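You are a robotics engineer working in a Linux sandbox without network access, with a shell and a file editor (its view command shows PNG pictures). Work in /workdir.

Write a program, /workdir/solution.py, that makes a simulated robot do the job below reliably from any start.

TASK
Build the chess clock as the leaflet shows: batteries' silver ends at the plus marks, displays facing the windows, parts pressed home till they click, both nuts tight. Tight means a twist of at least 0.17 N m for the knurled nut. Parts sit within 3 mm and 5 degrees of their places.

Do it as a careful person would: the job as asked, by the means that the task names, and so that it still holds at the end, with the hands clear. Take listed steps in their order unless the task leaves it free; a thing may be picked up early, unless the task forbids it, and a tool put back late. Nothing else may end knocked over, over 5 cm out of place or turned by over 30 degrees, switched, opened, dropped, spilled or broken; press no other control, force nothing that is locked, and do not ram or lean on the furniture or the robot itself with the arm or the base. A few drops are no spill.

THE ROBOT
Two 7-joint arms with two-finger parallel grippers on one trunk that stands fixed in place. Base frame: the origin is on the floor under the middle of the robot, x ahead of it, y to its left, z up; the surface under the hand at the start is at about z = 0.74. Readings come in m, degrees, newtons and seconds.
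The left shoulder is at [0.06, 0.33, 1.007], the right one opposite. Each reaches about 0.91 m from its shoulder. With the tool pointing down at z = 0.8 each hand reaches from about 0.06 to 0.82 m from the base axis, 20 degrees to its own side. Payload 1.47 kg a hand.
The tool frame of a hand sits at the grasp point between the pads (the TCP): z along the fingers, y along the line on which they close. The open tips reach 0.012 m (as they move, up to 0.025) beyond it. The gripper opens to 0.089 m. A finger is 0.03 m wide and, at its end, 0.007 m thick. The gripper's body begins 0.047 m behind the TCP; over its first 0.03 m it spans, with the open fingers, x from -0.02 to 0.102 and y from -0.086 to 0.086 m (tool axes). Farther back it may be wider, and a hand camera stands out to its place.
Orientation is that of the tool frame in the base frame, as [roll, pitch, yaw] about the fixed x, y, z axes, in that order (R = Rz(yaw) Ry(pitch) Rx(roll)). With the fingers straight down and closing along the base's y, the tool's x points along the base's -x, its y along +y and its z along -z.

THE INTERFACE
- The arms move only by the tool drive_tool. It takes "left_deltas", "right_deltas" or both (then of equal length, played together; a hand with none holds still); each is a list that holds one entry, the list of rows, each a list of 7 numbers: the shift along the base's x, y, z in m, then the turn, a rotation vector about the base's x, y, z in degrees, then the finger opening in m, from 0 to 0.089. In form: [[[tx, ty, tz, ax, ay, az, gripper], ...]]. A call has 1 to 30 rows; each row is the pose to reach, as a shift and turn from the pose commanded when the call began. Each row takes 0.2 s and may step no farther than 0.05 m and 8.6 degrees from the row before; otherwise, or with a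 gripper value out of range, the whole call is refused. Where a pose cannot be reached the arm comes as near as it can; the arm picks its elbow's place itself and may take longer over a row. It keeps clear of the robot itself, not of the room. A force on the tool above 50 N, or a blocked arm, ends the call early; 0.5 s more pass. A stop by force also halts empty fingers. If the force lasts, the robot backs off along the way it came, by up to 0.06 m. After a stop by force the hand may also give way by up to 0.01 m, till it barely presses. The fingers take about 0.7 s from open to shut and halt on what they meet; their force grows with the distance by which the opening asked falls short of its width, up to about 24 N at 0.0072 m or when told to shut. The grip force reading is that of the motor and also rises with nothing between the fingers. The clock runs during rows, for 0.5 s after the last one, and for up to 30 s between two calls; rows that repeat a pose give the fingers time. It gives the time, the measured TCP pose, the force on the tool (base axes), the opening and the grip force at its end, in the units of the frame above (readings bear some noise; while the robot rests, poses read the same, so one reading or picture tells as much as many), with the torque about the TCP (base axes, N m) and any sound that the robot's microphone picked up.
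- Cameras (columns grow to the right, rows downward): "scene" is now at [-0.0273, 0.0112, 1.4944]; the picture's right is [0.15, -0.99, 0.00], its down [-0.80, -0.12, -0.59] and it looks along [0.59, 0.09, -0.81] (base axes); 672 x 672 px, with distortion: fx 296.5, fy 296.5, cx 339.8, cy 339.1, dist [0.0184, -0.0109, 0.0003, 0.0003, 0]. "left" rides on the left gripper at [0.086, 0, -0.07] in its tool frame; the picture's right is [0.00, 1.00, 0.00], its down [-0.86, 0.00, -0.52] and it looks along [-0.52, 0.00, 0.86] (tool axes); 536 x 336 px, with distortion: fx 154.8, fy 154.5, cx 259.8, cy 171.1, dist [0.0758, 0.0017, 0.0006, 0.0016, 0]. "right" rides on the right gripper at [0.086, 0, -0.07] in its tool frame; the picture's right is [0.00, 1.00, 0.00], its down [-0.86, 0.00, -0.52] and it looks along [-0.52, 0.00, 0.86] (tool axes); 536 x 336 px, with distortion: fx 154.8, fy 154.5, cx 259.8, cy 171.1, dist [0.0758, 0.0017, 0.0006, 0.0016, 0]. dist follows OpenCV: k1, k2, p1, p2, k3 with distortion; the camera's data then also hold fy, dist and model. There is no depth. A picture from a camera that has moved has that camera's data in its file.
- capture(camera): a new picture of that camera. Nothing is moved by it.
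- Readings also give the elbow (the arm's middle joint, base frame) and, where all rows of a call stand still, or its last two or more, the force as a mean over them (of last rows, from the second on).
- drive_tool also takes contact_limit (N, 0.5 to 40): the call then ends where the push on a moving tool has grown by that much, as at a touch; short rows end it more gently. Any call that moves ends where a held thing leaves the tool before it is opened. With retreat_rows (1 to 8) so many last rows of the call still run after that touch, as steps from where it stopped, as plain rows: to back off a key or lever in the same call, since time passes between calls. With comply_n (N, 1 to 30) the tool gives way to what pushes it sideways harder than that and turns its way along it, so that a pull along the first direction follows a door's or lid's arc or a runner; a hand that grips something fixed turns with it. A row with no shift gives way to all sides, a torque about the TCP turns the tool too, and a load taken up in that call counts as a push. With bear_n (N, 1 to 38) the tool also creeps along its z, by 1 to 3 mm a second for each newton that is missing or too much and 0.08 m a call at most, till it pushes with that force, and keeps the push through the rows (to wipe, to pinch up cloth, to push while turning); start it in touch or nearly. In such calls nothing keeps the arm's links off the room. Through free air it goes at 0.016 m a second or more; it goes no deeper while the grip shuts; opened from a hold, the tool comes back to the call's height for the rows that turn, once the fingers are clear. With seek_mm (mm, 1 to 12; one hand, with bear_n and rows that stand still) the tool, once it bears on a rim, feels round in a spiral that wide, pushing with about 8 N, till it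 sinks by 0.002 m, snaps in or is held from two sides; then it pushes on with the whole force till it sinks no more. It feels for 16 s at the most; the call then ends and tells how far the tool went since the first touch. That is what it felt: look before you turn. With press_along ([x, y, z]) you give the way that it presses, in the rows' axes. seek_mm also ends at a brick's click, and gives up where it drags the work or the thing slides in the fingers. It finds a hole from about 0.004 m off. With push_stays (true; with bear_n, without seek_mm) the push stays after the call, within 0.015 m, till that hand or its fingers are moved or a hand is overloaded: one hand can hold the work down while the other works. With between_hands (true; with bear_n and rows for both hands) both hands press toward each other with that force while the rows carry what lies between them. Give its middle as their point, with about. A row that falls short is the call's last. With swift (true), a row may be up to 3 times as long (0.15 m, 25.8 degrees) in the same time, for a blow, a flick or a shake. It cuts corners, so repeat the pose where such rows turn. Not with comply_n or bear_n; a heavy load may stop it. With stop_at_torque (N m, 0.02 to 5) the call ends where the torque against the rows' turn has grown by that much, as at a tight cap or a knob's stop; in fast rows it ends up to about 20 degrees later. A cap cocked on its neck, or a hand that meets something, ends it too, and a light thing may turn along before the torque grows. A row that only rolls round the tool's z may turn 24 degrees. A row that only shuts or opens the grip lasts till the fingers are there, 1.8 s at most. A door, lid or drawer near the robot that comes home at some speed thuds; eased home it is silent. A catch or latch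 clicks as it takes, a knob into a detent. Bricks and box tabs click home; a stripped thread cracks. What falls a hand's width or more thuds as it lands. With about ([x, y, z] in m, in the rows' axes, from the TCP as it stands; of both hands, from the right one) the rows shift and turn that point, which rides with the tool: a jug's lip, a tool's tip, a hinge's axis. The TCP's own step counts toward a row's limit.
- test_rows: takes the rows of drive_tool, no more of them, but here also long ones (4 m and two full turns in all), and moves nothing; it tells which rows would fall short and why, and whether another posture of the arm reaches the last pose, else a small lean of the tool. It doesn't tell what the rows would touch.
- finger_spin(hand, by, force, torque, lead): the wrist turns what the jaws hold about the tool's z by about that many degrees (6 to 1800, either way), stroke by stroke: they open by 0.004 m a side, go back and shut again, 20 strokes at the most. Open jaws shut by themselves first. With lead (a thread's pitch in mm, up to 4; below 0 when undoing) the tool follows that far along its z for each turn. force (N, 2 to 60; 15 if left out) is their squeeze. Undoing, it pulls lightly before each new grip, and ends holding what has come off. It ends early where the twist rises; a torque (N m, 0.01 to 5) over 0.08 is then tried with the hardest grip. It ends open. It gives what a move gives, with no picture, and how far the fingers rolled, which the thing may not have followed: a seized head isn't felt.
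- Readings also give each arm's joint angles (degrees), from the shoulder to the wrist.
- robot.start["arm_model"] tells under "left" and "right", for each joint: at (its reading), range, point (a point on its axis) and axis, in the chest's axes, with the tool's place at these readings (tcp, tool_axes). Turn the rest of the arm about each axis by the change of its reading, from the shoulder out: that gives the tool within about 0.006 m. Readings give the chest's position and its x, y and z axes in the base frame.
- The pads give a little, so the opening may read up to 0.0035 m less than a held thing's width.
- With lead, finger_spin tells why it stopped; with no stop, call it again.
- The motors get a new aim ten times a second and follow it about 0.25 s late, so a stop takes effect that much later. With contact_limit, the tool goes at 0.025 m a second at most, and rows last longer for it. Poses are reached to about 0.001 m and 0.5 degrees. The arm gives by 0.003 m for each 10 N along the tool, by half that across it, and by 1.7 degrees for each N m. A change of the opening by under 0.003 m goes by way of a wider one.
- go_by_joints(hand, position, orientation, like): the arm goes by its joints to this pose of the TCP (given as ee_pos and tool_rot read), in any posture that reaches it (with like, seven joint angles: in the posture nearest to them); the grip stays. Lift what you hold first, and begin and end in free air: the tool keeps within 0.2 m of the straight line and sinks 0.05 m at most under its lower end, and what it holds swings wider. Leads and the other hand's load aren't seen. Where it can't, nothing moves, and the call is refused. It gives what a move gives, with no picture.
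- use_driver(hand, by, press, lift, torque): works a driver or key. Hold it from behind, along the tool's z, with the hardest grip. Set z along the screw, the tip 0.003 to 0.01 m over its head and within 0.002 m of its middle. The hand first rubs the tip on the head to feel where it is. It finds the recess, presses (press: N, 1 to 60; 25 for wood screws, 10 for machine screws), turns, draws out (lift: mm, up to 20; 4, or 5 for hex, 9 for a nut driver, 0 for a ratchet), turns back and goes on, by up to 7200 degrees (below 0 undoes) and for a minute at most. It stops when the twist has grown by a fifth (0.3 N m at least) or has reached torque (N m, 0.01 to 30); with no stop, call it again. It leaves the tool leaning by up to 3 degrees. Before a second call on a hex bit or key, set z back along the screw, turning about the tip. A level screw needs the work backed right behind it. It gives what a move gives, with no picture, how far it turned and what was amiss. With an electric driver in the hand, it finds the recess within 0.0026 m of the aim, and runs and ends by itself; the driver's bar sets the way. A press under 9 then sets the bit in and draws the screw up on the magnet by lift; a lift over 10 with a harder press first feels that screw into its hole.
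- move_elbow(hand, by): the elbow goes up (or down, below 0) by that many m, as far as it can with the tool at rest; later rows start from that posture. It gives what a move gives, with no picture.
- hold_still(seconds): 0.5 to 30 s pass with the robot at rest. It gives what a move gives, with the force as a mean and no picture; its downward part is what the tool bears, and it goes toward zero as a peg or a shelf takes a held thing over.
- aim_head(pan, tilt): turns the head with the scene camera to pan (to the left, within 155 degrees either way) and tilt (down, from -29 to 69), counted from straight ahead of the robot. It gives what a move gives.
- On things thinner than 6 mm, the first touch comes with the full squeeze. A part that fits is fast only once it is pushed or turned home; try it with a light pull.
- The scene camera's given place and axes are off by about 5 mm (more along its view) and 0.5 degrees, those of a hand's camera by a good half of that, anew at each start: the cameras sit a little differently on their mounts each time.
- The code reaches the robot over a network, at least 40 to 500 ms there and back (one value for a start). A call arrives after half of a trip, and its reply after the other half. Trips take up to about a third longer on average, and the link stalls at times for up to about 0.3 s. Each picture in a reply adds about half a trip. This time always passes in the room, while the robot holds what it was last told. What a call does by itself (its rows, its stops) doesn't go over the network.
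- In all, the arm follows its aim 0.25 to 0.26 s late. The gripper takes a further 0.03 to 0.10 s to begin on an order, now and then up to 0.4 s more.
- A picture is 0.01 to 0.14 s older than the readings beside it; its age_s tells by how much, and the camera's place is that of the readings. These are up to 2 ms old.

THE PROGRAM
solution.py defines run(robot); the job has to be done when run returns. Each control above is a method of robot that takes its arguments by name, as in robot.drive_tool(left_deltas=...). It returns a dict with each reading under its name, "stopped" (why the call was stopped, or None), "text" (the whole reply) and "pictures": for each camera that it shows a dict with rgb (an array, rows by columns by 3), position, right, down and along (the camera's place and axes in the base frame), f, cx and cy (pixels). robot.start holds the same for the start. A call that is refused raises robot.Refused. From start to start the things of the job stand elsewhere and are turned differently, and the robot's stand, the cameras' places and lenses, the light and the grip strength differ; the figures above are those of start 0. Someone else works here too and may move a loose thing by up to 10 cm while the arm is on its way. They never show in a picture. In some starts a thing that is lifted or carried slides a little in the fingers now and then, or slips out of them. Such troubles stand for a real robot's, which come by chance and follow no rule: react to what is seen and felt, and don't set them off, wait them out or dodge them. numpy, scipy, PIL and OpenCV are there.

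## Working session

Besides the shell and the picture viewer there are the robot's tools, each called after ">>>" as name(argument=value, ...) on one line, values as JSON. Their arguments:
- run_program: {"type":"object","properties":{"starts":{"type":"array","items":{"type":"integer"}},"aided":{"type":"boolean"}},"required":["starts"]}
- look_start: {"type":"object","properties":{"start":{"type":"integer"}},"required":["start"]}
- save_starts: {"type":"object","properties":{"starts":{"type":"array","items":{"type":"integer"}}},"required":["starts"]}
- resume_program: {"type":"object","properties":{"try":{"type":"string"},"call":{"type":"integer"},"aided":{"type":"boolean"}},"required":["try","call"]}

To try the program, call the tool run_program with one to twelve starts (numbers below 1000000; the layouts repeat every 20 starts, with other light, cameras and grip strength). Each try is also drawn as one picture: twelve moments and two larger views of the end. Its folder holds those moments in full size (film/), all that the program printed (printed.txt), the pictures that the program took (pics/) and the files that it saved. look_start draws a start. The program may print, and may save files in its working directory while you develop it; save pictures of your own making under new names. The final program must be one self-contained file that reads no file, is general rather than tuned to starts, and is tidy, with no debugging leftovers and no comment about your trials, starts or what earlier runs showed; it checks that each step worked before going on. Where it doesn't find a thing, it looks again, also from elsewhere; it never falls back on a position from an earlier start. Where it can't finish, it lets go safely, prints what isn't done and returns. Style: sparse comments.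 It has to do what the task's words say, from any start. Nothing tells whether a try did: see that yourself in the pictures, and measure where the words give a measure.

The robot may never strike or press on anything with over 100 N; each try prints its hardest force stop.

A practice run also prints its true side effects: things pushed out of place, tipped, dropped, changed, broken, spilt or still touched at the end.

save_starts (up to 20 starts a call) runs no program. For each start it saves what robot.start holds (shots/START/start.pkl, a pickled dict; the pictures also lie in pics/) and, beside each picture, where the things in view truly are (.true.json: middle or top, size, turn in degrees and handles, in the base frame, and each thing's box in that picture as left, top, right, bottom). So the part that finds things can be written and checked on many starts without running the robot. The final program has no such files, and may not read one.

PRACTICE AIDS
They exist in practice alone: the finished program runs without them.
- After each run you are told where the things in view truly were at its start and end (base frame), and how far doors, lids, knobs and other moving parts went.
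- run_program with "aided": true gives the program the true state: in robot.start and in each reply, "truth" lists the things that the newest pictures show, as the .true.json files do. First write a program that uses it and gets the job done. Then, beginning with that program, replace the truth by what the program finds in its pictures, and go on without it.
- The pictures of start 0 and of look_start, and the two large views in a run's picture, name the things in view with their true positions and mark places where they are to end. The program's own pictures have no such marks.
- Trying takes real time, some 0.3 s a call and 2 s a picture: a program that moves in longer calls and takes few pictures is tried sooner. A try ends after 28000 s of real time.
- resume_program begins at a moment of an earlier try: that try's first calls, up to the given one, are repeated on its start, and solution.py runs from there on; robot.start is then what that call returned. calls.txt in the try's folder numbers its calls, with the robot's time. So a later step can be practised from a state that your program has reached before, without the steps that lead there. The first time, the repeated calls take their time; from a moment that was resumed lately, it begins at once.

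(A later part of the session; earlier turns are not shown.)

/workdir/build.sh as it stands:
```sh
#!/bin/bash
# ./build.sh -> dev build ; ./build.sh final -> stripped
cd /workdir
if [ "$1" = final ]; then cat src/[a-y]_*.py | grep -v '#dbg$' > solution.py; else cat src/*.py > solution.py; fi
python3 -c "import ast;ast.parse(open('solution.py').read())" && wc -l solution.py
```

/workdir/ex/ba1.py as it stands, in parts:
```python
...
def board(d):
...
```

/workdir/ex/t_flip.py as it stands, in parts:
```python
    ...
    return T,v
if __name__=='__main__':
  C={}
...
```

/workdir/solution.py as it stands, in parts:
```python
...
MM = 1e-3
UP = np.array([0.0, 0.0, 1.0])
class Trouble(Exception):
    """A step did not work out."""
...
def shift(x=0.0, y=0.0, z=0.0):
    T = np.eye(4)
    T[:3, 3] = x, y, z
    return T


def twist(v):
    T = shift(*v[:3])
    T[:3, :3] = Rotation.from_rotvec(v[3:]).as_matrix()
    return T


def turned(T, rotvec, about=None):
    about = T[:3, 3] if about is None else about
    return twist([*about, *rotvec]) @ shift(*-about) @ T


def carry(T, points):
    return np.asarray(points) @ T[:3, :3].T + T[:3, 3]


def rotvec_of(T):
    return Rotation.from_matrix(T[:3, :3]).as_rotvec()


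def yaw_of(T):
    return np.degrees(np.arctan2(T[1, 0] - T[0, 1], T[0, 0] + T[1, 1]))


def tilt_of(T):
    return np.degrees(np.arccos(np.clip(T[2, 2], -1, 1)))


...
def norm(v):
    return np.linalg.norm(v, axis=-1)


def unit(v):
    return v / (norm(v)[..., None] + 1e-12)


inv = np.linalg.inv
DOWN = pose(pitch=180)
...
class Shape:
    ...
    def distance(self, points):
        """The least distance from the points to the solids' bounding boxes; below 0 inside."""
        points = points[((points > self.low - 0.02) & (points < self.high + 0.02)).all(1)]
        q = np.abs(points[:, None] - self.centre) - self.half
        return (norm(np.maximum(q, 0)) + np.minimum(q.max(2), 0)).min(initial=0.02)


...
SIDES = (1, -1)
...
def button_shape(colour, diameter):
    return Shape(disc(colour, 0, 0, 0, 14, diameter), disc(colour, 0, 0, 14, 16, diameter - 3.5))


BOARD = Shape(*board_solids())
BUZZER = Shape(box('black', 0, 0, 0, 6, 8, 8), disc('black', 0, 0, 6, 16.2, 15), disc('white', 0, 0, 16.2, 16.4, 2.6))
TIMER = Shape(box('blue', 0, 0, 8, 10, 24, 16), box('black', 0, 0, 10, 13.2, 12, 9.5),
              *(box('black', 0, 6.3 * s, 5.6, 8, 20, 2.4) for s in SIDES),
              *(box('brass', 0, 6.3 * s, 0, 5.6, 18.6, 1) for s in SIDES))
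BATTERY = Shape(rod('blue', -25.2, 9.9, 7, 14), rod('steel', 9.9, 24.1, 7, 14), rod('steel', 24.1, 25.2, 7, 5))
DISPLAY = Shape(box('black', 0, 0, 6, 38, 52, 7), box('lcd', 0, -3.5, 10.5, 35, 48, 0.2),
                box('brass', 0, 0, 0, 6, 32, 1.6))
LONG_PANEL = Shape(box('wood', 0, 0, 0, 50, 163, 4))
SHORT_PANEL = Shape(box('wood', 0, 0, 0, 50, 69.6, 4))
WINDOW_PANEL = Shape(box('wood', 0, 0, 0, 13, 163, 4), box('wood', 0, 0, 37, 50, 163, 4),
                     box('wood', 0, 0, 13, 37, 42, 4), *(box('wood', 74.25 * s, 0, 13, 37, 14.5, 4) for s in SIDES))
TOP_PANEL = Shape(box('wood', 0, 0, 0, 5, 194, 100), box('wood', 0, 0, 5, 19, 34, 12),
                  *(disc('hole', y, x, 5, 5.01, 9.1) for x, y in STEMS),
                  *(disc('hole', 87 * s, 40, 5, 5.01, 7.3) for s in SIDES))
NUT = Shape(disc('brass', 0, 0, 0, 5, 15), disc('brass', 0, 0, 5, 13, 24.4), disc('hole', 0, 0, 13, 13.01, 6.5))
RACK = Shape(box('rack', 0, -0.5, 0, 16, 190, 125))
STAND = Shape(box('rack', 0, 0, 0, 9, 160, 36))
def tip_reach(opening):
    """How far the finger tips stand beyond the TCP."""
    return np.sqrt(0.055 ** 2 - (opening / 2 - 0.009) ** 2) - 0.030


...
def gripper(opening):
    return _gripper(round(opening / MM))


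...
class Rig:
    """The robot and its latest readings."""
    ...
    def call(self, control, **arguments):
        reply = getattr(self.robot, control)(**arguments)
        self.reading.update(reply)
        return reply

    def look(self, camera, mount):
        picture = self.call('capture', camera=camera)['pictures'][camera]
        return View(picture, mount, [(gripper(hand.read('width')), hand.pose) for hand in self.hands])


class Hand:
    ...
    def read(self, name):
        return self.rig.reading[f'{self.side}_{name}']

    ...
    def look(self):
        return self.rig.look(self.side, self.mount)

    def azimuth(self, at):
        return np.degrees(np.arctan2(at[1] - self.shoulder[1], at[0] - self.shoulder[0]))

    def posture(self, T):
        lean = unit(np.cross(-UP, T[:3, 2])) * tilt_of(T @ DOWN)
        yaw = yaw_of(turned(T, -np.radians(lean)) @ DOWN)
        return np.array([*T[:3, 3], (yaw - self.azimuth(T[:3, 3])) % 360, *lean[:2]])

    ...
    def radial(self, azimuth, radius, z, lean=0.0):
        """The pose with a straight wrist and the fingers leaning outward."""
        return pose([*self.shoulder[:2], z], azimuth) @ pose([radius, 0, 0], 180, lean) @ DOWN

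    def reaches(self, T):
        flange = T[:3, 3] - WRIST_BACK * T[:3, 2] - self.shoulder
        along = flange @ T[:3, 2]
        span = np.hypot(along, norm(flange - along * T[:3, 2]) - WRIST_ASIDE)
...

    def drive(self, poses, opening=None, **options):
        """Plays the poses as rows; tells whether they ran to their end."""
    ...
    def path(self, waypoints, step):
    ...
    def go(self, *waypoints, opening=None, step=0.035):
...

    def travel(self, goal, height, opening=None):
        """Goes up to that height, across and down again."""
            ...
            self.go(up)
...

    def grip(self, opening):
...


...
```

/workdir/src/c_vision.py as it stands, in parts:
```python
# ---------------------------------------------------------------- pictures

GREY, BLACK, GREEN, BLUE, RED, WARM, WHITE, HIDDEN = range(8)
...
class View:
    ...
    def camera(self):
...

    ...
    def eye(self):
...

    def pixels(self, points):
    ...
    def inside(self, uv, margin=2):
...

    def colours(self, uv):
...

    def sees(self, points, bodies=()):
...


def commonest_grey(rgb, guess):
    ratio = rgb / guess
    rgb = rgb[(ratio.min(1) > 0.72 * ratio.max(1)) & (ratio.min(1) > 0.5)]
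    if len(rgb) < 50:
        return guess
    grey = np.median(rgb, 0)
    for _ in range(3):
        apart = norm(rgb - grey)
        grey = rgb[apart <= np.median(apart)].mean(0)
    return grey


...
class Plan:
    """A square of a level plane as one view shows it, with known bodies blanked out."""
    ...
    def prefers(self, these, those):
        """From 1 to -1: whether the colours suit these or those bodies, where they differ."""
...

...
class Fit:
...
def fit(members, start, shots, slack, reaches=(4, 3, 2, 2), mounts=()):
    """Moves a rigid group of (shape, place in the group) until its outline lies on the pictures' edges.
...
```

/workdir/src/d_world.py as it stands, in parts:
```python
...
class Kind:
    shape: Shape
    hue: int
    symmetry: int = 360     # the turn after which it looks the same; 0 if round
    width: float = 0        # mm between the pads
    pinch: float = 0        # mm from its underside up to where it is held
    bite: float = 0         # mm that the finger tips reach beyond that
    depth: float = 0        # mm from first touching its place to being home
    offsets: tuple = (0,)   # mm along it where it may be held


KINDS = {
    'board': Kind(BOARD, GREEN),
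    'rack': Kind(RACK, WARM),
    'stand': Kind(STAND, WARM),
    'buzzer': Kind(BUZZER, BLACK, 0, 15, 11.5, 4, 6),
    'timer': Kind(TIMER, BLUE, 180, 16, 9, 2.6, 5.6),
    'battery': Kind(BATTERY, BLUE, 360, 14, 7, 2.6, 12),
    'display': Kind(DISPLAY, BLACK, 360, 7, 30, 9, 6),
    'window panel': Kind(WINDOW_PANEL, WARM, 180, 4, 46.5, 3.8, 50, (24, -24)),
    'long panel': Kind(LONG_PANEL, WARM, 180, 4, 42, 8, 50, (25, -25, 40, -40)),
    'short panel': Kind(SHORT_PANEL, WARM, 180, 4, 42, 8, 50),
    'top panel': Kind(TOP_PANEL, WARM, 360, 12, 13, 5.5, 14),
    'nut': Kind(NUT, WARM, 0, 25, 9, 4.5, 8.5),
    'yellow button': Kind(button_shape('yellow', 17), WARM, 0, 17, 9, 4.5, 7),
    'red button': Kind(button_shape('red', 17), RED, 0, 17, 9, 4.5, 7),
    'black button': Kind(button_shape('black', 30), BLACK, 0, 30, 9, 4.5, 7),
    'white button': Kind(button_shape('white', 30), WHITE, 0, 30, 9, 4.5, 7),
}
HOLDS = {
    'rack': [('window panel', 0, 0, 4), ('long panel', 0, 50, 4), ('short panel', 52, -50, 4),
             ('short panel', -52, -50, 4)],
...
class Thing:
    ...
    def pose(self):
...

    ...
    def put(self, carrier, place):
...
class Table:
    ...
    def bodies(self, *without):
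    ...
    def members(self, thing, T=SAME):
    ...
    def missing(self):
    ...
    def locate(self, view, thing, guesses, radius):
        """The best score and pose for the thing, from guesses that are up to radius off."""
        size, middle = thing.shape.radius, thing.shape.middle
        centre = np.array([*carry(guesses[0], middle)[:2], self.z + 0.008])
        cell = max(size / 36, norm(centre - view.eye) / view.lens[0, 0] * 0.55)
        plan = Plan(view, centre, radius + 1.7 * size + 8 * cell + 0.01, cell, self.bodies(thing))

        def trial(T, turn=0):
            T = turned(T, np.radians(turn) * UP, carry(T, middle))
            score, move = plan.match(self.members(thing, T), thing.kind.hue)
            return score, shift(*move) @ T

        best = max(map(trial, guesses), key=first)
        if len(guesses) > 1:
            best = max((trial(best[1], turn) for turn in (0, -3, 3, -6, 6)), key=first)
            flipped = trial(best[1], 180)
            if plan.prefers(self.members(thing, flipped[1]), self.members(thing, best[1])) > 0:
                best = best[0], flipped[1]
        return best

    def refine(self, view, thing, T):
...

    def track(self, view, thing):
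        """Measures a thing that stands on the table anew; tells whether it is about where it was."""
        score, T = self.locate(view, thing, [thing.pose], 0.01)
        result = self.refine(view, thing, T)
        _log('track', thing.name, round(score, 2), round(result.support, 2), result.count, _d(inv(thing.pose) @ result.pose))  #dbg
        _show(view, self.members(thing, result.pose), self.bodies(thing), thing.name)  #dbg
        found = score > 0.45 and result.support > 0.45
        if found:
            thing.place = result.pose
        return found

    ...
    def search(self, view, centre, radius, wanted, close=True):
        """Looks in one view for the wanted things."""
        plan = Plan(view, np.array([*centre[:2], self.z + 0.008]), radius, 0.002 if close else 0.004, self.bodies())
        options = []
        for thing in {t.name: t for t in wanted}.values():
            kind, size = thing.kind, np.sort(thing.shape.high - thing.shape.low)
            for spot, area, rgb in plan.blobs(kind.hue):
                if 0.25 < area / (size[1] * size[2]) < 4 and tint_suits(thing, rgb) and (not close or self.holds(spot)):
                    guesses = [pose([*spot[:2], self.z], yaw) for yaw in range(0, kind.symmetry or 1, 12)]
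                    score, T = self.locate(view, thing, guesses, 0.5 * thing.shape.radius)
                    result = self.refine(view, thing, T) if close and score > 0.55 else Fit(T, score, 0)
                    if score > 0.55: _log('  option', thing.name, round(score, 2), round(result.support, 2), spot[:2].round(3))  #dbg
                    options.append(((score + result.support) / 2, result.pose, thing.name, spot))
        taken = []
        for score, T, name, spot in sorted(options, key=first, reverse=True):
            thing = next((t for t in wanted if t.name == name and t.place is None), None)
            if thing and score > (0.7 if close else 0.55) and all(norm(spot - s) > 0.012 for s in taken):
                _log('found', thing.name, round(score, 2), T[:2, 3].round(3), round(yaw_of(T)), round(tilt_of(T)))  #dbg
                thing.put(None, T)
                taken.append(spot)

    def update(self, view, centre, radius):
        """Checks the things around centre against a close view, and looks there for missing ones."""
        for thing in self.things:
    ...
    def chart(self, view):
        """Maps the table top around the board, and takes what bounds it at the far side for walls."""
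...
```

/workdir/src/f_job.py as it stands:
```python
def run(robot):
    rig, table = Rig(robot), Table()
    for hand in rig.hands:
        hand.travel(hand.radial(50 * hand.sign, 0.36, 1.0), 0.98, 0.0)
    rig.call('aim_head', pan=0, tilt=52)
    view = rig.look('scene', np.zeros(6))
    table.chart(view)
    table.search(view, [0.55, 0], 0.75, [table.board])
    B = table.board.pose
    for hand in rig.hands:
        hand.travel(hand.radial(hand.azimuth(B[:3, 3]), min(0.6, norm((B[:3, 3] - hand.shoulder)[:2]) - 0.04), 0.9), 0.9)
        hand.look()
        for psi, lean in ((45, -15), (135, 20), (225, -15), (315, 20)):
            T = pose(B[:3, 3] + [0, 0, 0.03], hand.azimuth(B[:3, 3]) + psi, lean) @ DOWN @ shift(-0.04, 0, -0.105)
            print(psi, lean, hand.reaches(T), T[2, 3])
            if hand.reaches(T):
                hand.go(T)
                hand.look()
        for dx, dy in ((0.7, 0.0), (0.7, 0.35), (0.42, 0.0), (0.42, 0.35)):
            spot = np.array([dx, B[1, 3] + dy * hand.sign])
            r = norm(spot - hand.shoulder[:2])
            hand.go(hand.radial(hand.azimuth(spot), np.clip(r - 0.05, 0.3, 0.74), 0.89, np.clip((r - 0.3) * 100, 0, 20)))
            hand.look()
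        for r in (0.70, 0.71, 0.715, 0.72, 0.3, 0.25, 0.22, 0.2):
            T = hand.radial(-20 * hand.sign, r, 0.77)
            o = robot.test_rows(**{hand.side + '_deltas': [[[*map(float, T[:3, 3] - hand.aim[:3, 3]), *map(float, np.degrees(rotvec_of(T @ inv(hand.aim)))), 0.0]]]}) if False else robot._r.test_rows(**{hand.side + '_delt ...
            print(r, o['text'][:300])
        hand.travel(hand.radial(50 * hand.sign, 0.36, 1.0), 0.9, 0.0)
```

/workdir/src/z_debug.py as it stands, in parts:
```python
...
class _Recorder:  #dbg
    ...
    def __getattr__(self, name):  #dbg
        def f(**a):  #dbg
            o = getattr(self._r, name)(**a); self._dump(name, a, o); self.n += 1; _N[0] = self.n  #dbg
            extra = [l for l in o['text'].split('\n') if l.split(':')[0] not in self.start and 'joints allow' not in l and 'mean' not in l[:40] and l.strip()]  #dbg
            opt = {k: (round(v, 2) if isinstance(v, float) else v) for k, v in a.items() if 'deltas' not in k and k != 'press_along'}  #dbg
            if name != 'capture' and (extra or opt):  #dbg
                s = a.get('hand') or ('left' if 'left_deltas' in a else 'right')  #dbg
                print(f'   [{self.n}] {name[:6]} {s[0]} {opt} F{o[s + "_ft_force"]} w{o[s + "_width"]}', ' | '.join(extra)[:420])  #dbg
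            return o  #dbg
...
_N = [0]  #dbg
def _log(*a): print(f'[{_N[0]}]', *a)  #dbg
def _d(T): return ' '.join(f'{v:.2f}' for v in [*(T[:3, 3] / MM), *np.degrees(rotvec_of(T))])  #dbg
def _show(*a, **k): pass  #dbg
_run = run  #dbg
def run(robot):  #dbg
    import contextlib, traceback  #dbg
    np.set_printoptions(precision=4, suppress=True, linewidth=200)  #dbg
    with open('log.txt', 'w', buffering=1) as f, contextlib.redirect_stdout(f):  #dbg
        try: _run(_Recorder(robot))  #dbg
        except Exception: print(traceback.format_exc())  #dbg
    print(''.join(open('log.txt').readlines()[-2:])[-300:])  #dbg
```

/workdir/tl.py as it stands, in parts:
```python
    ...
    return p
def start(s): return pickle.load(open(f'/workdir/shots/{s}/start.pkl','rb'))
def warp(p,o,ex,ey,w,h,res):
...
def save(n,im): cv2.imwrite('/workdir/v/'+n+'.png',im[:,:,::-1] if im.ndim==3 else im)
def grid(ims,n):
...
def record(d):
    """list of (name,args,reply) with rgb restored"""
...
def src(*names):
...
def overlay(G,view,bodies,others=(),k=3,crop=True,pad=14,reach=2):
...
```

```bash
cd /workdir && python3 - <<'E'
s=open('src/d_world.py').read()
s=s.replace("""            flipped = trial(best[1], 180)
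            if plan.prefers(self.members(thing, flipped[1]), self.members(thing, best[1])) > 0:
                best = best[0], flipped[1]
""","")
s=s.replace('''    def track(self''','''    def orient(self, view, thing):
        """Turns the thing end for end if its colours suit the view better that way."""
        pivot = thing.shape.centre[0]
        half_turn = turned(SAME, np.pi * UP, pivot)
        cell = 0.7 * norm(thing.middle - view.eye) / view.lens[0, 0]
        plan = Plan(view, carry(thing.pose, pivot), 1.6 * thing.shape.radius, cell, self.bodies(thing, thing.carrier or thing))
        lead = plan.prefers(self.members(thing, thing.pose), self.members(thing, thing.pose @ half_turn))
        _log('  orient', thing.name, round(lead, 2))  #dbg
        if lead < 0:
            thing.place = thing.place @ half_turn

    def track(self''')
s=s.replace("""                    result = self.refine(view, thing, T) if close and score > 0.55 else Fit(T, score, 0)
                    if score > 0.55: _log('  option', thing.name, round(score, 2), round(result.support, 2), spot[:2].round(3))  #dbg
                    options.append(((score + result.support) / 2, result.pose, thing.name, spot))
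""","""                    if score > 0.58:
                        result = self.refine(view, thing, T)
                        _log('  option', thing.name, round(score, 2), round(result.support, 2), spot[:2].round(3))  #dbg
                        options.append(((score + result.support) / 2 if close else score, result.pose, thing.name, spot))
""").replace("if thing and score > (0.7 if close else 0.55) and","if thing and (score > 0.68 or not close) and").replace("""                thing.put(None, T)
""","""                thing.put(None, T)
                for part in self.things:
                    if thing in (part, part.carrier) and part.kind.symmetry == 360:
                        self.orient(view, part)
""")
open('src/d_world.py','w').write(s)
s=open('src/c_vision.py').read()
s=s.replace('''

def commonest_grey''','''
    def brightness(self, points, bodies):
        """The mean brightness of those points that are in sight, relative to the table's."""
        points = points[self.sees(points, bodies)]
        return (self.colours(self.pixels(points)) / self.grey).mean() if len(points) else np.nan


def commonest_grey''')
open('src/c_vision.py','w').write(s)
E
cat > src/f_plan.py <<'E'
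# ---------------------------------------------------------------- choosing how to hold a part

HULL = np.array([[117, 18, -58], [117, -18, -58], [-62, 25, -80], [-62, -25, -80], [0, 68, -45], [0, -68, -45]]) * MM
RELEASE = 0.004


@dataclass
class Grasp:
    cost: float
    hand: Hand = None
    tool: np.ndarray = None     # the tool's pose in the part's frame while it grips
    held: np.ndarray = None     # the part's pose in the tool's frame once it is lifted
    opening: float = 0


def equivalents(symmetry):
    return [pose(yaw=yaw) for yaw in range(0, 360, symmetry or 15)]


def holding(kind, offset, lean):
    """The tool's pose in the part's frame; leaning fingers hold it near their lower corner."""
    aside, slope = 7 * np.sign(lean), np.radians(abs(lean))
    bite = min(kind.bite, (kind.pinch - kind.floor - 8 * np.sin(slope)) / np.cos(slope))
    back = tip_reach(kind.width * MM) - bite * MM
    return pose([offset * MM, 0, kind.pinch * MM], pitch=lean) @ shift(-aside * MM, 0, back) @ DOWN


class Planner:
    def __init__(self, table, thing):
        self.table, self.kind = table, thing.kind
        self.points = np.concatenate([carry(T, shape.points) for shape, T in table.bodies(thing)])

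    def cost(self, hand, T, opening, rise):
        """How awkward it is to come down to this pose from that far above."""
        if not (hand.reaches(T) and hand.reaches(shift(z=rise) @ T)):
            return np.inf
        gap = gripper(opening).distance(carry(inv(T), self.points))
        hull = carry(T, HULL)
        hull = hull[:, None, :2] - self.table.walls[:, :2] - [0.3, 0] * (hull[:, None, 2:] - self.table.z)
        beyond = hull[..., 0][np.abs(hull[..., 1]) < 0.02].max(initial=-1)
        return (max(0, 1 - gap / 0.008) ** 2 * 3 + max(0, -gap) * 5000 + max(0, beyond + 0.02) * 150
                + ((hand.posture(T)[3] - 180) / 150) ** 4 / 2)

    def placing(self, hand, held, seats):
        """The cost and pose of the best of these equally good seats."""
        opening, rise = self.kind.width * MM + RELEASE, self.kind.depth + 0.06
        return min(((self.cost(hand, seat @ inv(held), opening, rise), seat) for seat in seats), key=first)

    def picking(self, hand, source, tool):
        """A part that is barely in reach is gripped askew; it settles between the pads as it lifts."""
        options = [Grasp(np.inf)]
        for turn in equivalents(self.kind.symmetry):
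            for askew in (0, 3, -3, 6, -6, 9, -9):
                gripping = turn @ turned(tool, [np.radians(askew), 0, 0], UP * self.kind.pinch * MM)
                for play in (0.016, 0.008):
                    opening = self.kind.width * MM + play
                    cost = self.cost(hand, source @ gripping, opening, 0.1) + abs(askew) / 2 + 0.008 / play
                    options.append(Grasp(cost, hand, gripping, inv(tool), opening))
                if np.isfinite(options[-1].cost):
                    break
        return min(options, key=lambda grasp: grasp.cost)

    def best(self, hands, source, seats, leans=(0, 8, -8, 16, -16, 26, -26, 36, -36)):
        best = Grasp(np.inf)
        turns = equivalents(180 if self.kind.symmetry == 360 else 360)
        for lean, hand, offset, turn in product(leans, hands, self.kind.offsets, turns):
            tool = turn @ holding(self.kind, offset, lean)
            cost = abs(lean) / 6 + abs(offset) / 30
            if cost < best.cost:
                cost += self.placing(hand, inv(tool), seats)[0]
            if cost < best.cost:
                grasp = self.picking(hand, source, tool)
                grasp.cost += cost + norm(source[:3, 3] - hand.shoulder)
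                best = min(best, grasp, key=lambda g: g.cost)
        return best


E
python3 - <<'E'
s=open('/workdir/src/d_world.py').read()
a=s.index("    bite: float");b=s.index("HOLDS = {")
s=s[:a]+'''    bite: float = 0         # mm that the finger tips reach beyond that
    floor: float = 0        # mm from its underside up to the lowest place for a finger
    depth: float = 0        # mm from first touching its place to being home
    offsets: tuple = (0,)   # mm along it where it may be held


KINDS = {
    'board': Kind(BOARD, GREEN),
    'rack': Kind(RACK, WARM),
    'stand': Kind(STAND, WARM),
    'buzzer': Kind(BUZZER, BLACK, 0, 15, 12.5, 5, 7, 6),
    'timer': Kind(TIMER, BLUE, 180, 16, 9, 2.4, 6.2, 5.6),
    'battery': Kind(BATTERY, BLUE, 360, 14, 7, 2.6, 2, 12),
    'display': Kind(DISPLAY, BLACK, 360, 7, 30, 9, 15, 6),
    'window panel': Kind(WINDOW_PANEL, WARM, 180, 4, 46, 4.5, 41.5, 50, (24, -24)),
    'long panel': Kind(LONG_PANEL, WARM, 180, 4, 42, 8, 25, 50, (25, -25, 40, -40)),
    'short panel': Kind(SHORT_PANEL, WARM, 180, 4, 42, 8, 25, 50),
    'top panel': Kind(TOP_PANEL, WARM, 360, 12, 13, 6, 6.5, 14),
    'nut': Kind(NUT, WARM, 0, 25, 9, 4.5, 2, 9),
    'yellow button': Kind(button_shape('yellow', 17), WARM, 0, 17, 9, 5, 2, 8),
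    'red button': Kind(button_shape('red', 17), RED, 0, 17, 9, 5, 2, 8),
    'black button': Kind(button_shape('black', 30), BLACK, 0, 30, 9, 5, 2, 8),
    'white button': Kind(button_shape('white', 30), WHITE, 0, 30, 9, 5, 2, 8),
}
'''+s[b:]
open('/workdir/src/d_world.py','w').write(s)
E
rm src/f_job.py; cat > src/g_job.py <<'E'
# ---------------------------------------------------------------- the job

# The leaflet's steps: part, seat on the board in mm, and turn.
STEPS = [('buzzer', (0, 24, 12), 0), ('timer', (0, -14, 12.4), 90),
         ('battery', (27.5, 42, 12), -90), ('battery', (27.5, -42, 12), -90),
         ('display', (-30, 44, 12), -90), ('display', (-30, -44, 12), -90),
         ('long panel', (39, 0, 10), 90), ('window panel', (-39, 0, 10), 90),
         ('short panel', (0, 86, 10), 0), ('short panel', (0, -86, 10), 0),
         ('top panel', (0, 0, 60), -90), ('nut', (40, 87, 65), 0), ('nut', (40, -87, 65), 0),
         ('white button', (0, 52, 66), 0), ('black button', (0, -52, 66), 0),
         ('yellow button', (30, 0, 66), 0), ('red button', (-30, 0, 66), 0)]
CLEAR = 0.105


class Job:
    def __init__(self, robot):
        self.rig, self.table = Rig(robot), Table()
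        self.hands, self.board = self.rig.hands, self.table.board
        self.head_mount = np.zeros(6)
        self.board_views = []

    # ------------------------------------------------------------ moving about

    def load(self, hand):
        return next((thing for thing in self.table.things if thing.carrier is hand), None)

    def park(self, hand):
        rest = hand.radial(45 * hand.sign, 0.36, self.table.z + 0.26)
        if norm((hand.aim - rest)[:3, 3]) > 0.02:
            hand.travel(rest, self.table.z + 0.2)

    def bring(self, hand, goal, opening=None):
        """Takes the hand over everything on the table to the goal, with the other hand out of the way."""
        self.park(self.other(hand))
        load = self.load(hand)
        hang = 0.025 if load is None else max(0.025, hand.pose[2, 3] - carry(load.pose, load.shape.corners)[:, 2].min())
        hand.travel(goal, self.table.z + CLEAR + hang, opening)

    def other(self, hand):
        return self.hands[hand is self.hands[0]]

    # ------------------------------------------------------------ looking

    def overview(self):
        for hand in self.hands:
            self.park(hand)
        return self.rig.look('scene', self.head_mount)

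    def find_large(self, wanted):
        for pan, tilt in ((0, 52), (20, 58), (-20, 58)):
            self.rig.call('aim_head', pan=pan, tilt=tilt)
            view = self.overview()
            self.table.search(view, [0.55, 0], 0.66, [t for t in wanted if t.place is None], close=False)
            if all(thing.place is not None for thing in wanted):
                return view
        raise Trouble('not found: ' + ', '.join(t.name for t in wanted if t.place is None))

    def calibrate(self, hand):
        """Finds how the hand's camera sits on its mount from views of the board; gives the board's pose."""
        centre = self.board.pose[:3, 3] + 0.03 * UP
        outward = np.radians(4) * unit(np.cross(centre - hand.shoulder, UP))
        ring = [(50, -12, 0.06), (100, 18, -0.06), (155, -12, -0.06), (205, 18, 0.06), (260, -12, 0.06), (310, 10, -0.06)]
        views, poses = [], []
        for bearing, lean, aside in ring:
            T = pose(centre, hand.azimuth(centre) + bearing, lean) @ DOWN @ shift(-0.035, aside, -0.105)
            for _ in range(10):
                goal = shift(z=max(0, self.table.z + CLEAR + 0.02 - T[2, 3])) @ T
                T = turned(T, outward, centre)
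                if hand.reaches(goal):
                    self.bring(hand, goal, 0.0)
                    view = hand.look()
                    guess = self.table.locate(view, self.board, [self.board.pose], 0.04)[1]
                    result = fit([(BOARD, SAME)], guess, [(view, SAME, [])], np.array([0.01, 0.01, 0.01, 0.5, 0.5, 10]),
                                 (6, 5, 4, 3, 2))
                    _log('  view', round(result.support, 2), result.count, _d(result.pose))  #dbg
                    if result.support > 0.65:
                        views.append(view)
                        poses.append(result.pose)
                    break
        if len(views) < 4:
            raise Trouble(f'the {hand.side} camera does not make out the board')
        design = np.vstack([np.hstack([np.eye(3), -view.camera[:3, :3]]) for view in views])
        solution = np.linalg.lstsq(design, np.concatenate([T[:3, 3] for T in poses]), rcond=None)[0]
        hand.mount[:3] += solution[3:]
        result = fit([(BOARD, SAME)], pose(solution[:3], yaw_of(poses[0])), [(view, SAME, []) for view in views],
                     np.array([0.01, 0.01, 0.01, 0, 0, 10]), (4, 3, 2, 2, 2, 2), [hand.mount])
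        _log('calibrated', hand.side, round(result.support, 2), _d(result.pose), _d(twist(hand.mount)))  #dbg
        self.board_views += [(view, result.pose) for view in views]
        return result.pose

    def prepare(self):
        self.find_large([self.board])
        coarse = self.board.pose
        self.board.place = self.calibrate(self.hands[0])
        self.table.z = self.board.pose[2, 3]
        second = self.hands[1]
        second.bias += (self.board.pose - self.calibrate(second))[:3, 3]
        second.aim = shift(*second.bias) @ second.aim
        view = self.overview()
        self.head_mount[:3] += (self.board.pose - coarse)[:3, 3] @ view.camera[:3, :3]
        fit([(BOARD, SAME)], self.board.pose, [(view, SAME, [])], np.zeros(6), mounts=[self.head_mount])
        _log('head', _d(twist(self.head_mount)))  #dbg
        self.table.chart(self.find_large([t for t in self.table.missing() if t.large]))
        self.find_small(self.table.missing(), self.board.middle, 0.5)

    def look_over(self, spot, hand=None):
        hand = hand or min(self.hands, key=lambda h: norm(spot - h.shoulder) + 0.15 * norm(spot - h.aim[:3, 3]))
        radius = np.clip(norm((spot - hand.shoulder)[:2]), 0.32, 0.9)
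        for lean in range(0, 41, 5):
            goal = hand.radial(hand.azimuth(spot), radius, self.table.z, lean) @ shift(-0.03, 0, -0.17)
            goal[2, 3] = max(goal[2, 3], self.table.z + CLEAR + 0.03)
            if hand.reaches(goal):
                break
        self.bring(hand, goal, 0.0)
        view = hand.look()
        self.table.update(view, spot, 0.12)
        return view

    def find_small(self, wanted, near, spread):
        """Looks at the table patch by patch, the likeliest first, until the wanted things are found."""
        table = self.table
        promise = np.where(table.bare, 0.02, 1) * np.exp(-(norm(table.surface - near) / spread) ** 2) * (table.inland > 0.02)
        for _ in range(16):
            if all(thing.place is not None for thing in wanted):
                return
            for shape, T in table.bodies():
                local = carry(inv(T), table.surface)[:, :2]
                promise[((local > shape.low[:2] - 0.01) & (local < shape.high[:2] + 0.01)).all(1)] = 0
            spot = max(table.surface[table.inland > 0.04][::23], key=lambda s: promise @ (norm(table.surface - s) < 0.11))
            view = self.look_over(spot)
            _log('looked', spot[:2], 'missing', [t.name for t in table.missing()])  #dbg
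            apart = norm(table.surface - spot)
            seen = view.sees(table.surface, table.bodies()) & view.inside(view.pixels(table.surface), 15)
            promise *= np.where(seen & (apart < 0.18), 0.05, np.where(apart < 0.11, 0.5, 1))

    def plus_side(self, y):
        """1 or -1: toward which end of the board's y this battery holder has its plus mark."""
        leads = []
        for view, T in self.board_views:
            ends = [view.brightness(carry(T, np.array([[13, y + 22 * side + arm, 10.3] for arm in (-3, 3)]) * MM), [(BOARD, T)])
                    for side in SIDES]
            leads.append(ends[0] - ends[1])
        _log('plus', np.round(leads, 2))  #dbg
        return np.sign(np.nansum(leads))

    def orient_top(self, view, thing):
        """Tells from the corner holes which way round the top panel lies; False if the view doesn't show it."""
        sides = [view.brightness(carry(thing.pose, np.array([[x, 40 * side, 5.1] for x in (-87, 87)]) * MM),
                                 self.table.bodies(thing)) for side in SIDES]
        _log('corner holes', np.round(sides, 2))  #dbg
        if sides[1] < 0.7 * sides[0]:
            thing.place = thing.place @ pose(yaw=180)
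        return min(sides) < 0.7 * max(sides)

    # ------------------------------------------------------------ handling

    def seats(self, thing, seat):
        return [self.board.pose @ seat @ turn for turn in equivalents(thing.kind.symmetry)]

    def pick(self, thing, grasp):
        hand = grasp.hand
        self.bring(hand, shift(z=0.06) @ thing.pose @ grasp.tool, grasp.opening)
        before = thing.middle
        self.table.update(hand.look(), before, 0.07)
        if thing.pose is None or norm(thing.middle - before) > 0.012:
            raise Trouble(f'the {thing.name} has been moved')
        source = thing.pose
        goal = source @ grasp.tool
        hand.go(shift(z=0.025) @ goal, step=0.015)
        if not hand.drive(hand.path([goal], 0.005) + [goal], contact_limit=5):
            raise Trouble(f'the fingers met something beside the {thing.name}')
        hand.grip(0.0)
        slip = (inv(hand.pose) @ goal)[:3, 3]
        thing.put(hand, shift(slip[0], 0, slip[2]) @ grasp.held)
        _log('gripped', thing.name, hand.read('width'), slip / MM, hand.read('ft_force'))  #dbg
        hand.go(shift(z=0.02) @ hand.aim, shift(z=0.085) @ hand.aim, step=0.012)
        self.check_hold(hand, hand.look())

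    def check_hold(self, hand, view):
        thing = self.load(hand)
        result = fit([(thing.shape, SAME)], thing.place, [(view, hand.pose, self.table.bodies(thing))],
                     np.array([0.002, 0.0003, 0.0002, 0.1, 0.3, 0.3]), (3, 2, 2))
        _log('hold', thing.name, round(result.support, 2), result.count, (result.pose - thing.place)[:3, 3] / MM, np.degrees(rotvec_of(result.pose @ inv(thing.place))))  #dbg
        _show(view, [(thing.shape, hand.pose @ result.pose)], self.table.bodies(thing), 'hold')  #dbg
        if result.support > 0.6 and result.count > 20:
            thing.place = result.pose

    def present(self, hand):
        """Shows the held part to the other hand's camera, to measure from the side how it is held."""
        thing, watcher = self.load(hand), self.other(hand)
        stage = np.array([0.42, -0.1 * hand.sign, self.table.z + 0.265])
        hand.travel(shift(*stage + [0, 0.16 * hand.sign, 0.02]) @ pose(yaw=180) @ DOWN, self.table.z + 0.2)
        post = stage - [0, (0.014 + 0.4 * thing.shape.radius * thing.large) * hand.sign, 0.072]
        watcher.travel(pose(post, -90 * hand.sign, 80) @ DOWN, post[2])
        shots, mount = [], watcher.mount.copy()
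        for swing in (0, 30, 60) if thing.shape.radius < 0.02 else (0, 20):
            T = pose(stage, 180 + swing * hand.sign) @ DOWN
            part = T @ thing.place
            T = turned(T, unit(np.cross(part[:3, 2], UP)) * np.radians(tilt_of(part)))
            hand.go(shift(*stage - carry(T @ thing.place, thing.shape.middle)) @ T)
            shots.append((self.rig.look(watcher.side, mount, watcher.bias), hand.pose, []))
        results = []
        for yaw in range(0, 90, 15) if thing.name == 'buzzer' else (0,):
            mount[:] = watcher.mount
            results.append(fit([(thing.shape, SAME)], thing.place @ pose(yaw=yaw), shots,
                               np.array([0.003, 0.0002, 0.003, 0.5, 5, 20 if thing.name == 'buzzer' else 0.5]), (6, 4, 3, 2, 2), [mount]))
            r = results[-1]; _log('  shown', round(r.support, 3), r.count, _d(inv(thing.place) @ r.pose), _d(twist(mount - watcher.mount)))  #dbg
        best = max(results, key=lambda r: r.support)
        for v, F, _ in shots: _show(v, [(thing.shape, F @ best.pose)], [], 'shown')  #dbg
        thing.place = thing.place @ pose(yaw=yaw_of(inv(thing.place) @ best.pose))
        hand.go(shift(y=0.12 * hand.sign) @ hand.aim)
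        self.park(watcher)

    def insert(self, hand, seat):
        thing = self.load(hand)
        depth = thing.kind.depth * MM
        turns = equivalents(90 if thing.name == 'buzzer' else thing.kind.symmetry)
        seat = inv(self.board.pose) @ Planner(self.table, thing).placing(hand, thing.place, [self.board.pose @ seat @ t for t in turns])[1]

        def above(height):
            return shift(z=height) @ self.board.pose @ seat @ inv(thing.place)

        def error():
            return inv(self.board.pose) @ thing.pose @ inv(seat @ shift(*-seat[:3, 3] @ seat[:3, :3])) - shift(*seat[:3, 3]) + SAME

        self.bring(hand, above(max(depth + 0.02, 0.085 - seat[2, 3])))
        view = hand.look()
        self.table.track(view, self.board)
        self.check_hold(hand, view)
        hand.go(above(depth + 0.003), step=0.012)
        view = hand.look()
        self.table.track(view, self.board)
        self.check_hold(hand, view)
        _log('hover', _d(error()))  #dbg
        hand.aim = hand.pose
        goal = above(-0.001)
        hand.drive([above(depth + 0.002)] * 2 + list(np.linspace(above(depth + 0.001), goal, int(depth / 0.003) + 3)), contact_limit=3)
        _log('touch', _d(error()))  #dbg
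        if error()[2, 3] > depth - 0.002:
            hand.drive([hand.aim] * 3, bear_n=8 if thing.name == 'nut' else 12, seek_mm=2, press_along=[0, 0, -1])
            _log('seek', _d(error()))  #dbg
        if thing.name == 'nut':
            for _ in range(4):
                reply = self.rig.call('finger_spin', hand=hand.side, by=1500, lead=1.0, torque=0.22)
                hand.aim = hand.pose
                _log('spin', _d(error()))  #dbg
                if error()[2, 3] < 0.0007:
                    break
        else:
            hand.drive([hand.aim] * 8, bear_n=15, press_along=[0, 0, -1])
            _log('press', _d(error()))  #dbg
        hand.look()
        hand.grip(thing.kind.width * MM + RELEASE)
        thing.put(self.board, seat)
        hand.go(shift(z=0.015) @ hand.aim, shift(z=0.08) @ hand.aim, step=0.015)
        self.table.track(hand.look(), self.board)

    def free_spots(self, thing):
        table = self.table
        points = np.concatenate([carry(T, shape.points[::9]) for shape, T in table.bodies(thing)] + [table.surface[~table.bare]])
        spots = table.surface[table.inland > thing.shape.radius + 0.03][::3]
        room = np.array([norm(points[:, :2] - spot[:2]).min() for spot in spots]) - thing.shape.radius
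        far = np.max([norm(spots - hand.shoulder) for hand in self.hands], 0)
        return spots[np.argsort(np.maximum(far, 0.68) - 4 * np.minimum(room, 0.04))]

    def relay(self, thing):
        """Sets a part down where both hands reach it well."""
        spot = self.free_spots(thing)[0]
        planner = Planner(self.table, thing)
        seats = [pose(spot, yaw) for yaw in range(0, 360, 30)]
        grasp = planner.best(self.hands, thing.pose, seats)
        _log('relay', spot, grasp.cost)  #dbg
        hand = grasp.hand
        self.pick(thing, grasp)
        goal = planner.placing(hand, thing.place, seats)[1] @ inv(thing.place)
        self.bring(hand, shift(z=0.012) @ goal)
        hand.drive(hand.path([shift(z=-0.001) @ goal], 0.002), contact_limit=2.5)
        hand.grip(grasp.opening)
        thing.put(None, pose([*thing.pose[:2, 3], self.table.z], yaw_of(thing.pose)))
        hand.go(shift(z=0.06) @ hand.aim, step=0.015)

    def fit_part(self, name, seat):
        thing = next(t for t in self.table.things if t.name == name and t.carrier is not self.board)
        if thing.pose is None:
            self.find_small([thing], self.board.middle, 0.5)
        if name == 'top panel':
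            self.orient_top(self.look_over(thing.middle), thing)
        for _ in range(2):
            leans = dict(leans=(0,)) if name == 'nut' else {}
            grasp = Planner(self.table, thing).best(self.hands, thing.pose, self.seats(thing, seat), **leans)
            _log('PLAN', name, round(grasp.cost, 2), grasp.hand and (grasp.hand.side, grasp.opening, grasp.hand.posture(thing.pose @ grasp.tool), _d(grasp.held)))  #dbg
            if grasp.cost < 30:
                break
            self.relay(thing)
        self.pick(thing, grasp)
        if name == 'buzzer':
            self.present(grasp.hand)
        self.insert(grasp.hand, seat)

    def build(self):
        self.prepare()
        for name, at, yaw in STEPS:
            if name == 'battery':
                yaw = 90 * self.plus_side(at[1])
            for _ in range(2):
                try:
                    self.fit_part(name, pose(np.array(at) * MM, yaw))
                    break
                except Trouble as trouble:
                    print('TROUBLE', trouble)
                    for hand in self.hands:
                        if self.load(hand):
                            self.load(hand).put(None, None)
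        self.overview()


def run(robot):
    Job(robot).build()
E
sed -i 's/opening, rise = self.kind.width \* MM + RELEASE, self.kind.depth + 0.06/opening, rise = self.kind.width * MM + RELEASE, 0.09/' src/f_plan.py
cat > ex/replay.py <<'E'
"""python3 ex/replay.py RUNDIR [-s] [-u N] [-v tag:from:to ...] : replays a recorded try; -s uses current src"""
import sys,os;sys.path[:0]=['/workdir']
import tl,cv2,numpy as np
class End(BaseException):pass
class Fake:
    class Refused(Exception):pass
    def __init__(s,rec,G,until):s.rec=rec;s.start=rec[0][2];s.i=0;s.G=G;s.until=until
    def __getattr__(s,n):
        def f(**a):
            s.i+=1
            if s.i>=len(s.rec) or s.i>s.until:raise End()
            if s.rec[s.i][0]!=n:print('DIVERGED at',s.i,n,s.rec[s.i][0]);raise End()
            s.G['_N'][0]=s.i;return s.rec[s.i][2]
        return f
def replay(d,cur=False,until=1e9,show=None,quiet=False,patch=None):
    G={'__name__':'__main__'};exec(compile(tl.src() if cur else open(d+'/solution.py').read(),'solution','exec'),G)
    np.set_printoptions(precision=4,suppress=True,linewidth=200)
    if show:G['_show']=lambda *a:show(G,*a)
    if quiet:G['_log']=lambda *a:0
    if patch:patch(G)
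    job=G['Job'](Fake(tl.record(d),G,until))
    try:job.build()
    except End:pass
    return G,job
E
cat > ex/shows.py <<'E'
"""python3 ex/shows.py RUNDIR tagregex from to [cols] [size]: overlays saved by _show"""
import sys,re,pickle;sys.path[:0]=['/workdir']
import tl,cv2,numpy as np
def shows(d,cur=False):
    G={'__name__':'__main__'};exec(tl.src() if cur else open(d+'/solution.py').read(),G);rec=tl.record(d);f=open(d+'/shows.pkl','rb');out=[]
    B=lambda l:[(G['KINDS'][n].shape,T) for n,T in l]
    try:
        while True:
            n,vn,tag,given,mount,rob,b,o=pickle.load(f)
            v=G['View'](list(rec[vn][2]['pictures'].values())[0],mount,[(G['gripper'](w),T) for w,T in rob]);v.given=given
            out.append((n,tag,v,B(b),B(o),[x[0] for x in b]))
    except EOFError:pass
    return G,out
if __name__=='__main__':
    a=sys.argv;ims=[];S=int(a[6]) if len(a)>6 else 380
    for d in a[1].split(','):
      G,out=shows(d)
      for n,tag,v,b,o,names in out:
        if re.search(a[2],tag+':'+names[0]) and int(a[3])<=n<=int(a[4]):
            sz=max(tl.overlay(G,v,b,o,k=1).shape[:2]);im=tl.overlay(G,v,b,o,k=max(2,min(8,S//sz)))
            if max(im.shape)>S:im=cv2.resize(im,None,fx=S/max(im.shape),fy=S/max(im.shape),interpolation=cv2.INTER_AREA)
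            im=im.copy();cv2.putText(im,f'{n} {tag}',(2,14),0,.5,(255,255,0),1);ims.append(im)
    tl.save('a',tl.grid(ims,int(a[5]) if len(a)>5 else 4))
E
python3 - <<'E'
s=open('/workdir/src/z_debug.py').read()
s=s.replace("def _show(*a, **k): pass  #dbg\n","""def _show(view, bodies, others, tag):  #dbg
    nm = {id(k.shape): n for n, k in KINDS.items()}; B = lambda l: [(nm[id(s)], T) for s, T in l]  #dbg
    if _SAVE: _pickle.dump((_N[0], view._n, tag, view.given, view.mount, view._rob, B(bodies), B(others)), _SAVE[0]); _SAVE[0].flush()  #dbg
_SAVE = []  #dbg
_look = Rig.look  #dbg
def _look2(self, *a):  #dbg
    v = _look(self, *a); v._n = _N[0]; v._rob = [(h.read('width'), h.pose) for h in self.hands]; return v  #dbg
Rig.look = _look2  #dbg
""").replace("    import contextlib, traceback  #dbg\n","    import contextlib, traceback; _SAVE.append(open('shows.pkl', 'wb'))  #dbg\n")
open('/workdir/src/z_debug.py','w').write(s)
E
./build.sh
```

```text
1222 solution.py
```

>>> run_program(starts=[0,8,15], aided=true)

```text
start 0: the program ran to its end; ended at 601 s after 263 calls; force stops 0; side effects: none; picture: runs/010_start0/film.png
truly, at the start (base frame, m): window panel middle [0.575, 0.405, 0.769], turned -106.0 degrees; long panel middle [0.623, 0.391, 0.769], turned -106.0 degrees; short panel middle [0.541, 0.469, 0.769], turned -106.0 degrees; short panel middle [0.512, 0.369, 0.769], turned -106.0 degrees; top panel middle [0.553, -0.177, 0.749], turned -131.0 degrees; timer module middle [0.602, -0.32, 0.747], turned -145.0 degrees; buzzer middle [0.41, 0.296, 0.748], turned -109.0 degrees; battery middle [0.399, 0.242, 0.747], turned -91.0 degrees; display module middle [0.332, 0.336, 0.762], turned -96.0 degrees; battery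 middle [0.414, 0.557, 0.747], turned 112.0 degrees; display module middle [0.323, 0.251, 0.762], turned -96.0 degrees; knurled nut middle [0.38, -0.126, 0.746], turned -55.0 degrees; knurled nut middle [0.391, -0.344, 0.746], turned 54.0 degrees; large button middle [0.401, 0.083, 0.748], turned 116.0 degrees; large button middle [0.652, 0.122, 0.748], turned -139.0 degrees; small button middle [0.398, 0.014, 0.748], turned 22.0 degrees
truly, at the end (base frame, m): window panel middle [0.446, 0.098, 0.775], turned 88.0 degrees; long panel middle [0.525, 0.097, 0.811], turned 88.0 degrees; short panel middle [0.481, 0.011, 0.814], turned 177.0 degrees; short panel middle [0.489, 0.184, 0.775], turned 178.0 degrees; top panel middle [0.553, -0.177, 0.749], turned -131.0 degrees; timer module middle [0.485, 0.084, 0.759], turned -92.0 degrees; buzzer middle [0.459, 0.353, 0.748], turned -105.0 degrees; battery middle [0.511, 0.055, 0.759], turned -92.0 degrees; display module middle [0.422, 0.053, 0.747], turned -92.0 degrees; battery middle [0.702, 0.085, 0.747], turned -92.0 degrees; display module middle [0.457, 0.143, 0.771], turned -92.0 degrees; knurled nut middle [0.38, -0.126, 0.746], turned -55.0 degrees; knurled nut middle [0.391, -0.344, 0.746], turned 54.0 degrees; large button middle [0.393, 0.088, 0.748], turned 120.0 degrees; large button middle [0.652, 0.122, 0.748], turned -139.0 degrees; small button middle [0.398, 0.014, 0.748], turned 22.0 degrees
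StopIteration

start 8: the program ran to its end; ended at 345 s after 136 calls; force stops 0; side effects: none; picture: runs/010_start8/film.png
truly, at the start (base frame, m): window panel middle [0.585, 0.204, 0.769], turned -74.0 degrees; long panel middle [0.633, 0.218, 0.769], turned -74.0 degrees; short panel middle [0.523, 0.241, 0.769], turned -74.0 degrees; short panel middle [0.551, 0.141, 0.769], turned -74.0 degrees; top panel middle [0.582, -0.334, 0.749], turned -92.0 degrees; timer module middle [0.69, -0.303, 0.747], turned -48.0 degrees; buzzer middle [0.387, -0.407, 0.748], turned 78.0 degrees; battery middle [0.45, 0.385, 0.747], turned 109.0 degrees; display module middle [0.342, 0.139, 0.762], turned -81.0 degrees; battery middle [0.453, 0.077, 0.747], turned -123.0 degrees; display module middle [0.356, 0.054, 0.762], turned -81.0 degrees; knurled nut middle [0.477, -0.334, 0.746], turned -44.0 degrees; knurled nut middle [0.469, -0.425, 0.746], turned -121.0 degrees; large button middle [0.401, -0.308, 0.748], turned 91.0 degrees; large button middle [0.593, -0.521, 0.748], turned -8.0 degrees; small button middle [0.685, -0.168, 0.748], turned 123.0 degrees
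truly, at the end (base frame, m): window panel middle [0.585, 0.204, 0.769], turned -74.0 degrees; long panel middle [0.633, 0.218, 0.769], turned -74.0 degrees; short panel middle [0.523, 0.241, 0.769], turned -74.0 degrees; short panel middle [0.551, 0.141, 0.769], turned -74.0 degrees; top panel middle [0.582, -0.334, 0.749], turned -92.0 degrees; timer module middle [0.725, -0.37, 0.746], turned -67.0 degrees; buzzer middle [0.535, -0.026, 0.761], turned 178.0 degrees; battery middle [0.45, 0.385, 0.747], turned 109.0 degrees; display module middle [0.342, 0.139, 0.762], turned -81.0 degrees; battery middle [0.453, 0.077, 0.747], turned -123.0 degrees; display module middle [0.356, 0.054, 0.762], turned -81.0 degrees; knurled nut middle [0.477, -0.334, 0.746], turned -44.0 degrees; knurled nut middle [0.469, -0.425, 0.746], turned -121.0 degrees; large button middle [0.401, -0.308, 0.748], turned 91.0 degrees; large button middle [0.593, -0.521, 0.748], turned -8.0 degrees; small button middle [0.685, -0.168, 0.748], turned 123.0 degrees
ValueError: matmul: Input operand 0 does not have enough dimensions (has 0, gufunc core with signature (n?,k),(k,m?)->(n?,m?) requires 1)

start 15: the program ran to its end; ended at 490 s after 232 calls; force stops 0; side effects: none; picture: runs/010_start15/film.png
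truly, at the start (base frame, m): window panel middle [0.489, 0.19, 0.769], turned -72.0 degrees; long panel middle [0.536, 0.206, 0.769], turned -72.0 degrees; short panel middle [0.425, 0.224, 0.769], turned -72.0 degrees; short panel middle [0.458, 0.125, 0.769], turned -72.0 degrees; top panel middle [0.609, -0.201, 0.749], turned 89.0 degrees; timer module middle [0.372, -0.103, 0.747], turned 82.0 degrees; buzzer middle [0.613, -0.429, 0.748], turned -3.0 degrees; battery middle [0.535, 0.38, 0.747], turned 109.0 degrees; display module middle [0.344, 0.166, 0.762], turned -88.0 degrees; battery middle [0.326, -0.002, 0.747], turned -51.0 degrees; display module middle [0.347, 0.08, 0.762], turned -88.0 degrees; knurled nut middle [0.351, -0.343, 0.746], turned 161.0 degrees; knurled nut middle [0.305, -0.345, 0.746], turned 9.0 degrees; large button middle [0.619, -0.341, 0.748], turned 111.0 degrees; large button middle [0.494, -0.354, 0.748], turned -159.0 degrees; small button middle [0.301, -0.185, 0.748], turned 98.0 degrees
truly, at the end (base frame, m): window panel middle [0.489, 0.19, 0.769], turned -72.0 degrees; long panel middle [0.524, -0.048, 0.775], turned -90.0 degrees; short panel middle [0.425, 0.224, 0.769], turned -72.0 degrees; short panel middle [0.458, 0.125, 0.769], turned -72.0 degrees; top panel middle [0.609, -0.201, 0.749], turned 89.0 degrees; timer module middle [0.485, -0.061, 0.76], turned 89.0 degrees; buzzer middle [0.485, -0.023, 0.761], turned 0.0 degrees; battery middle [0.512, -0.09, 0.759], turned -91.0 degrees; display module middle [0.524, 0.814, 0.743], turned -95.0 degrees; battery middle [0.513, -0.006, 0.76], turned 90.0 degrees; display module middle [0.455, -0.004, 0.772], turned -91.0 degrees; knurled nut middle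 [0.351, -0.343, 0.746], turned 161.0 degrees; knurled nut middle [0.305, -0.345, 0.746], turned 9.0 degrees; large button middle [0.619, -0.341, 0.748], turned 111.0 degrees; large button middle [0.494, -0.354, 0.748], turned -159.0 degrees; small button middle [0.301, -0.185, 0.748], turned 98.0 degrees
StopIteration
```

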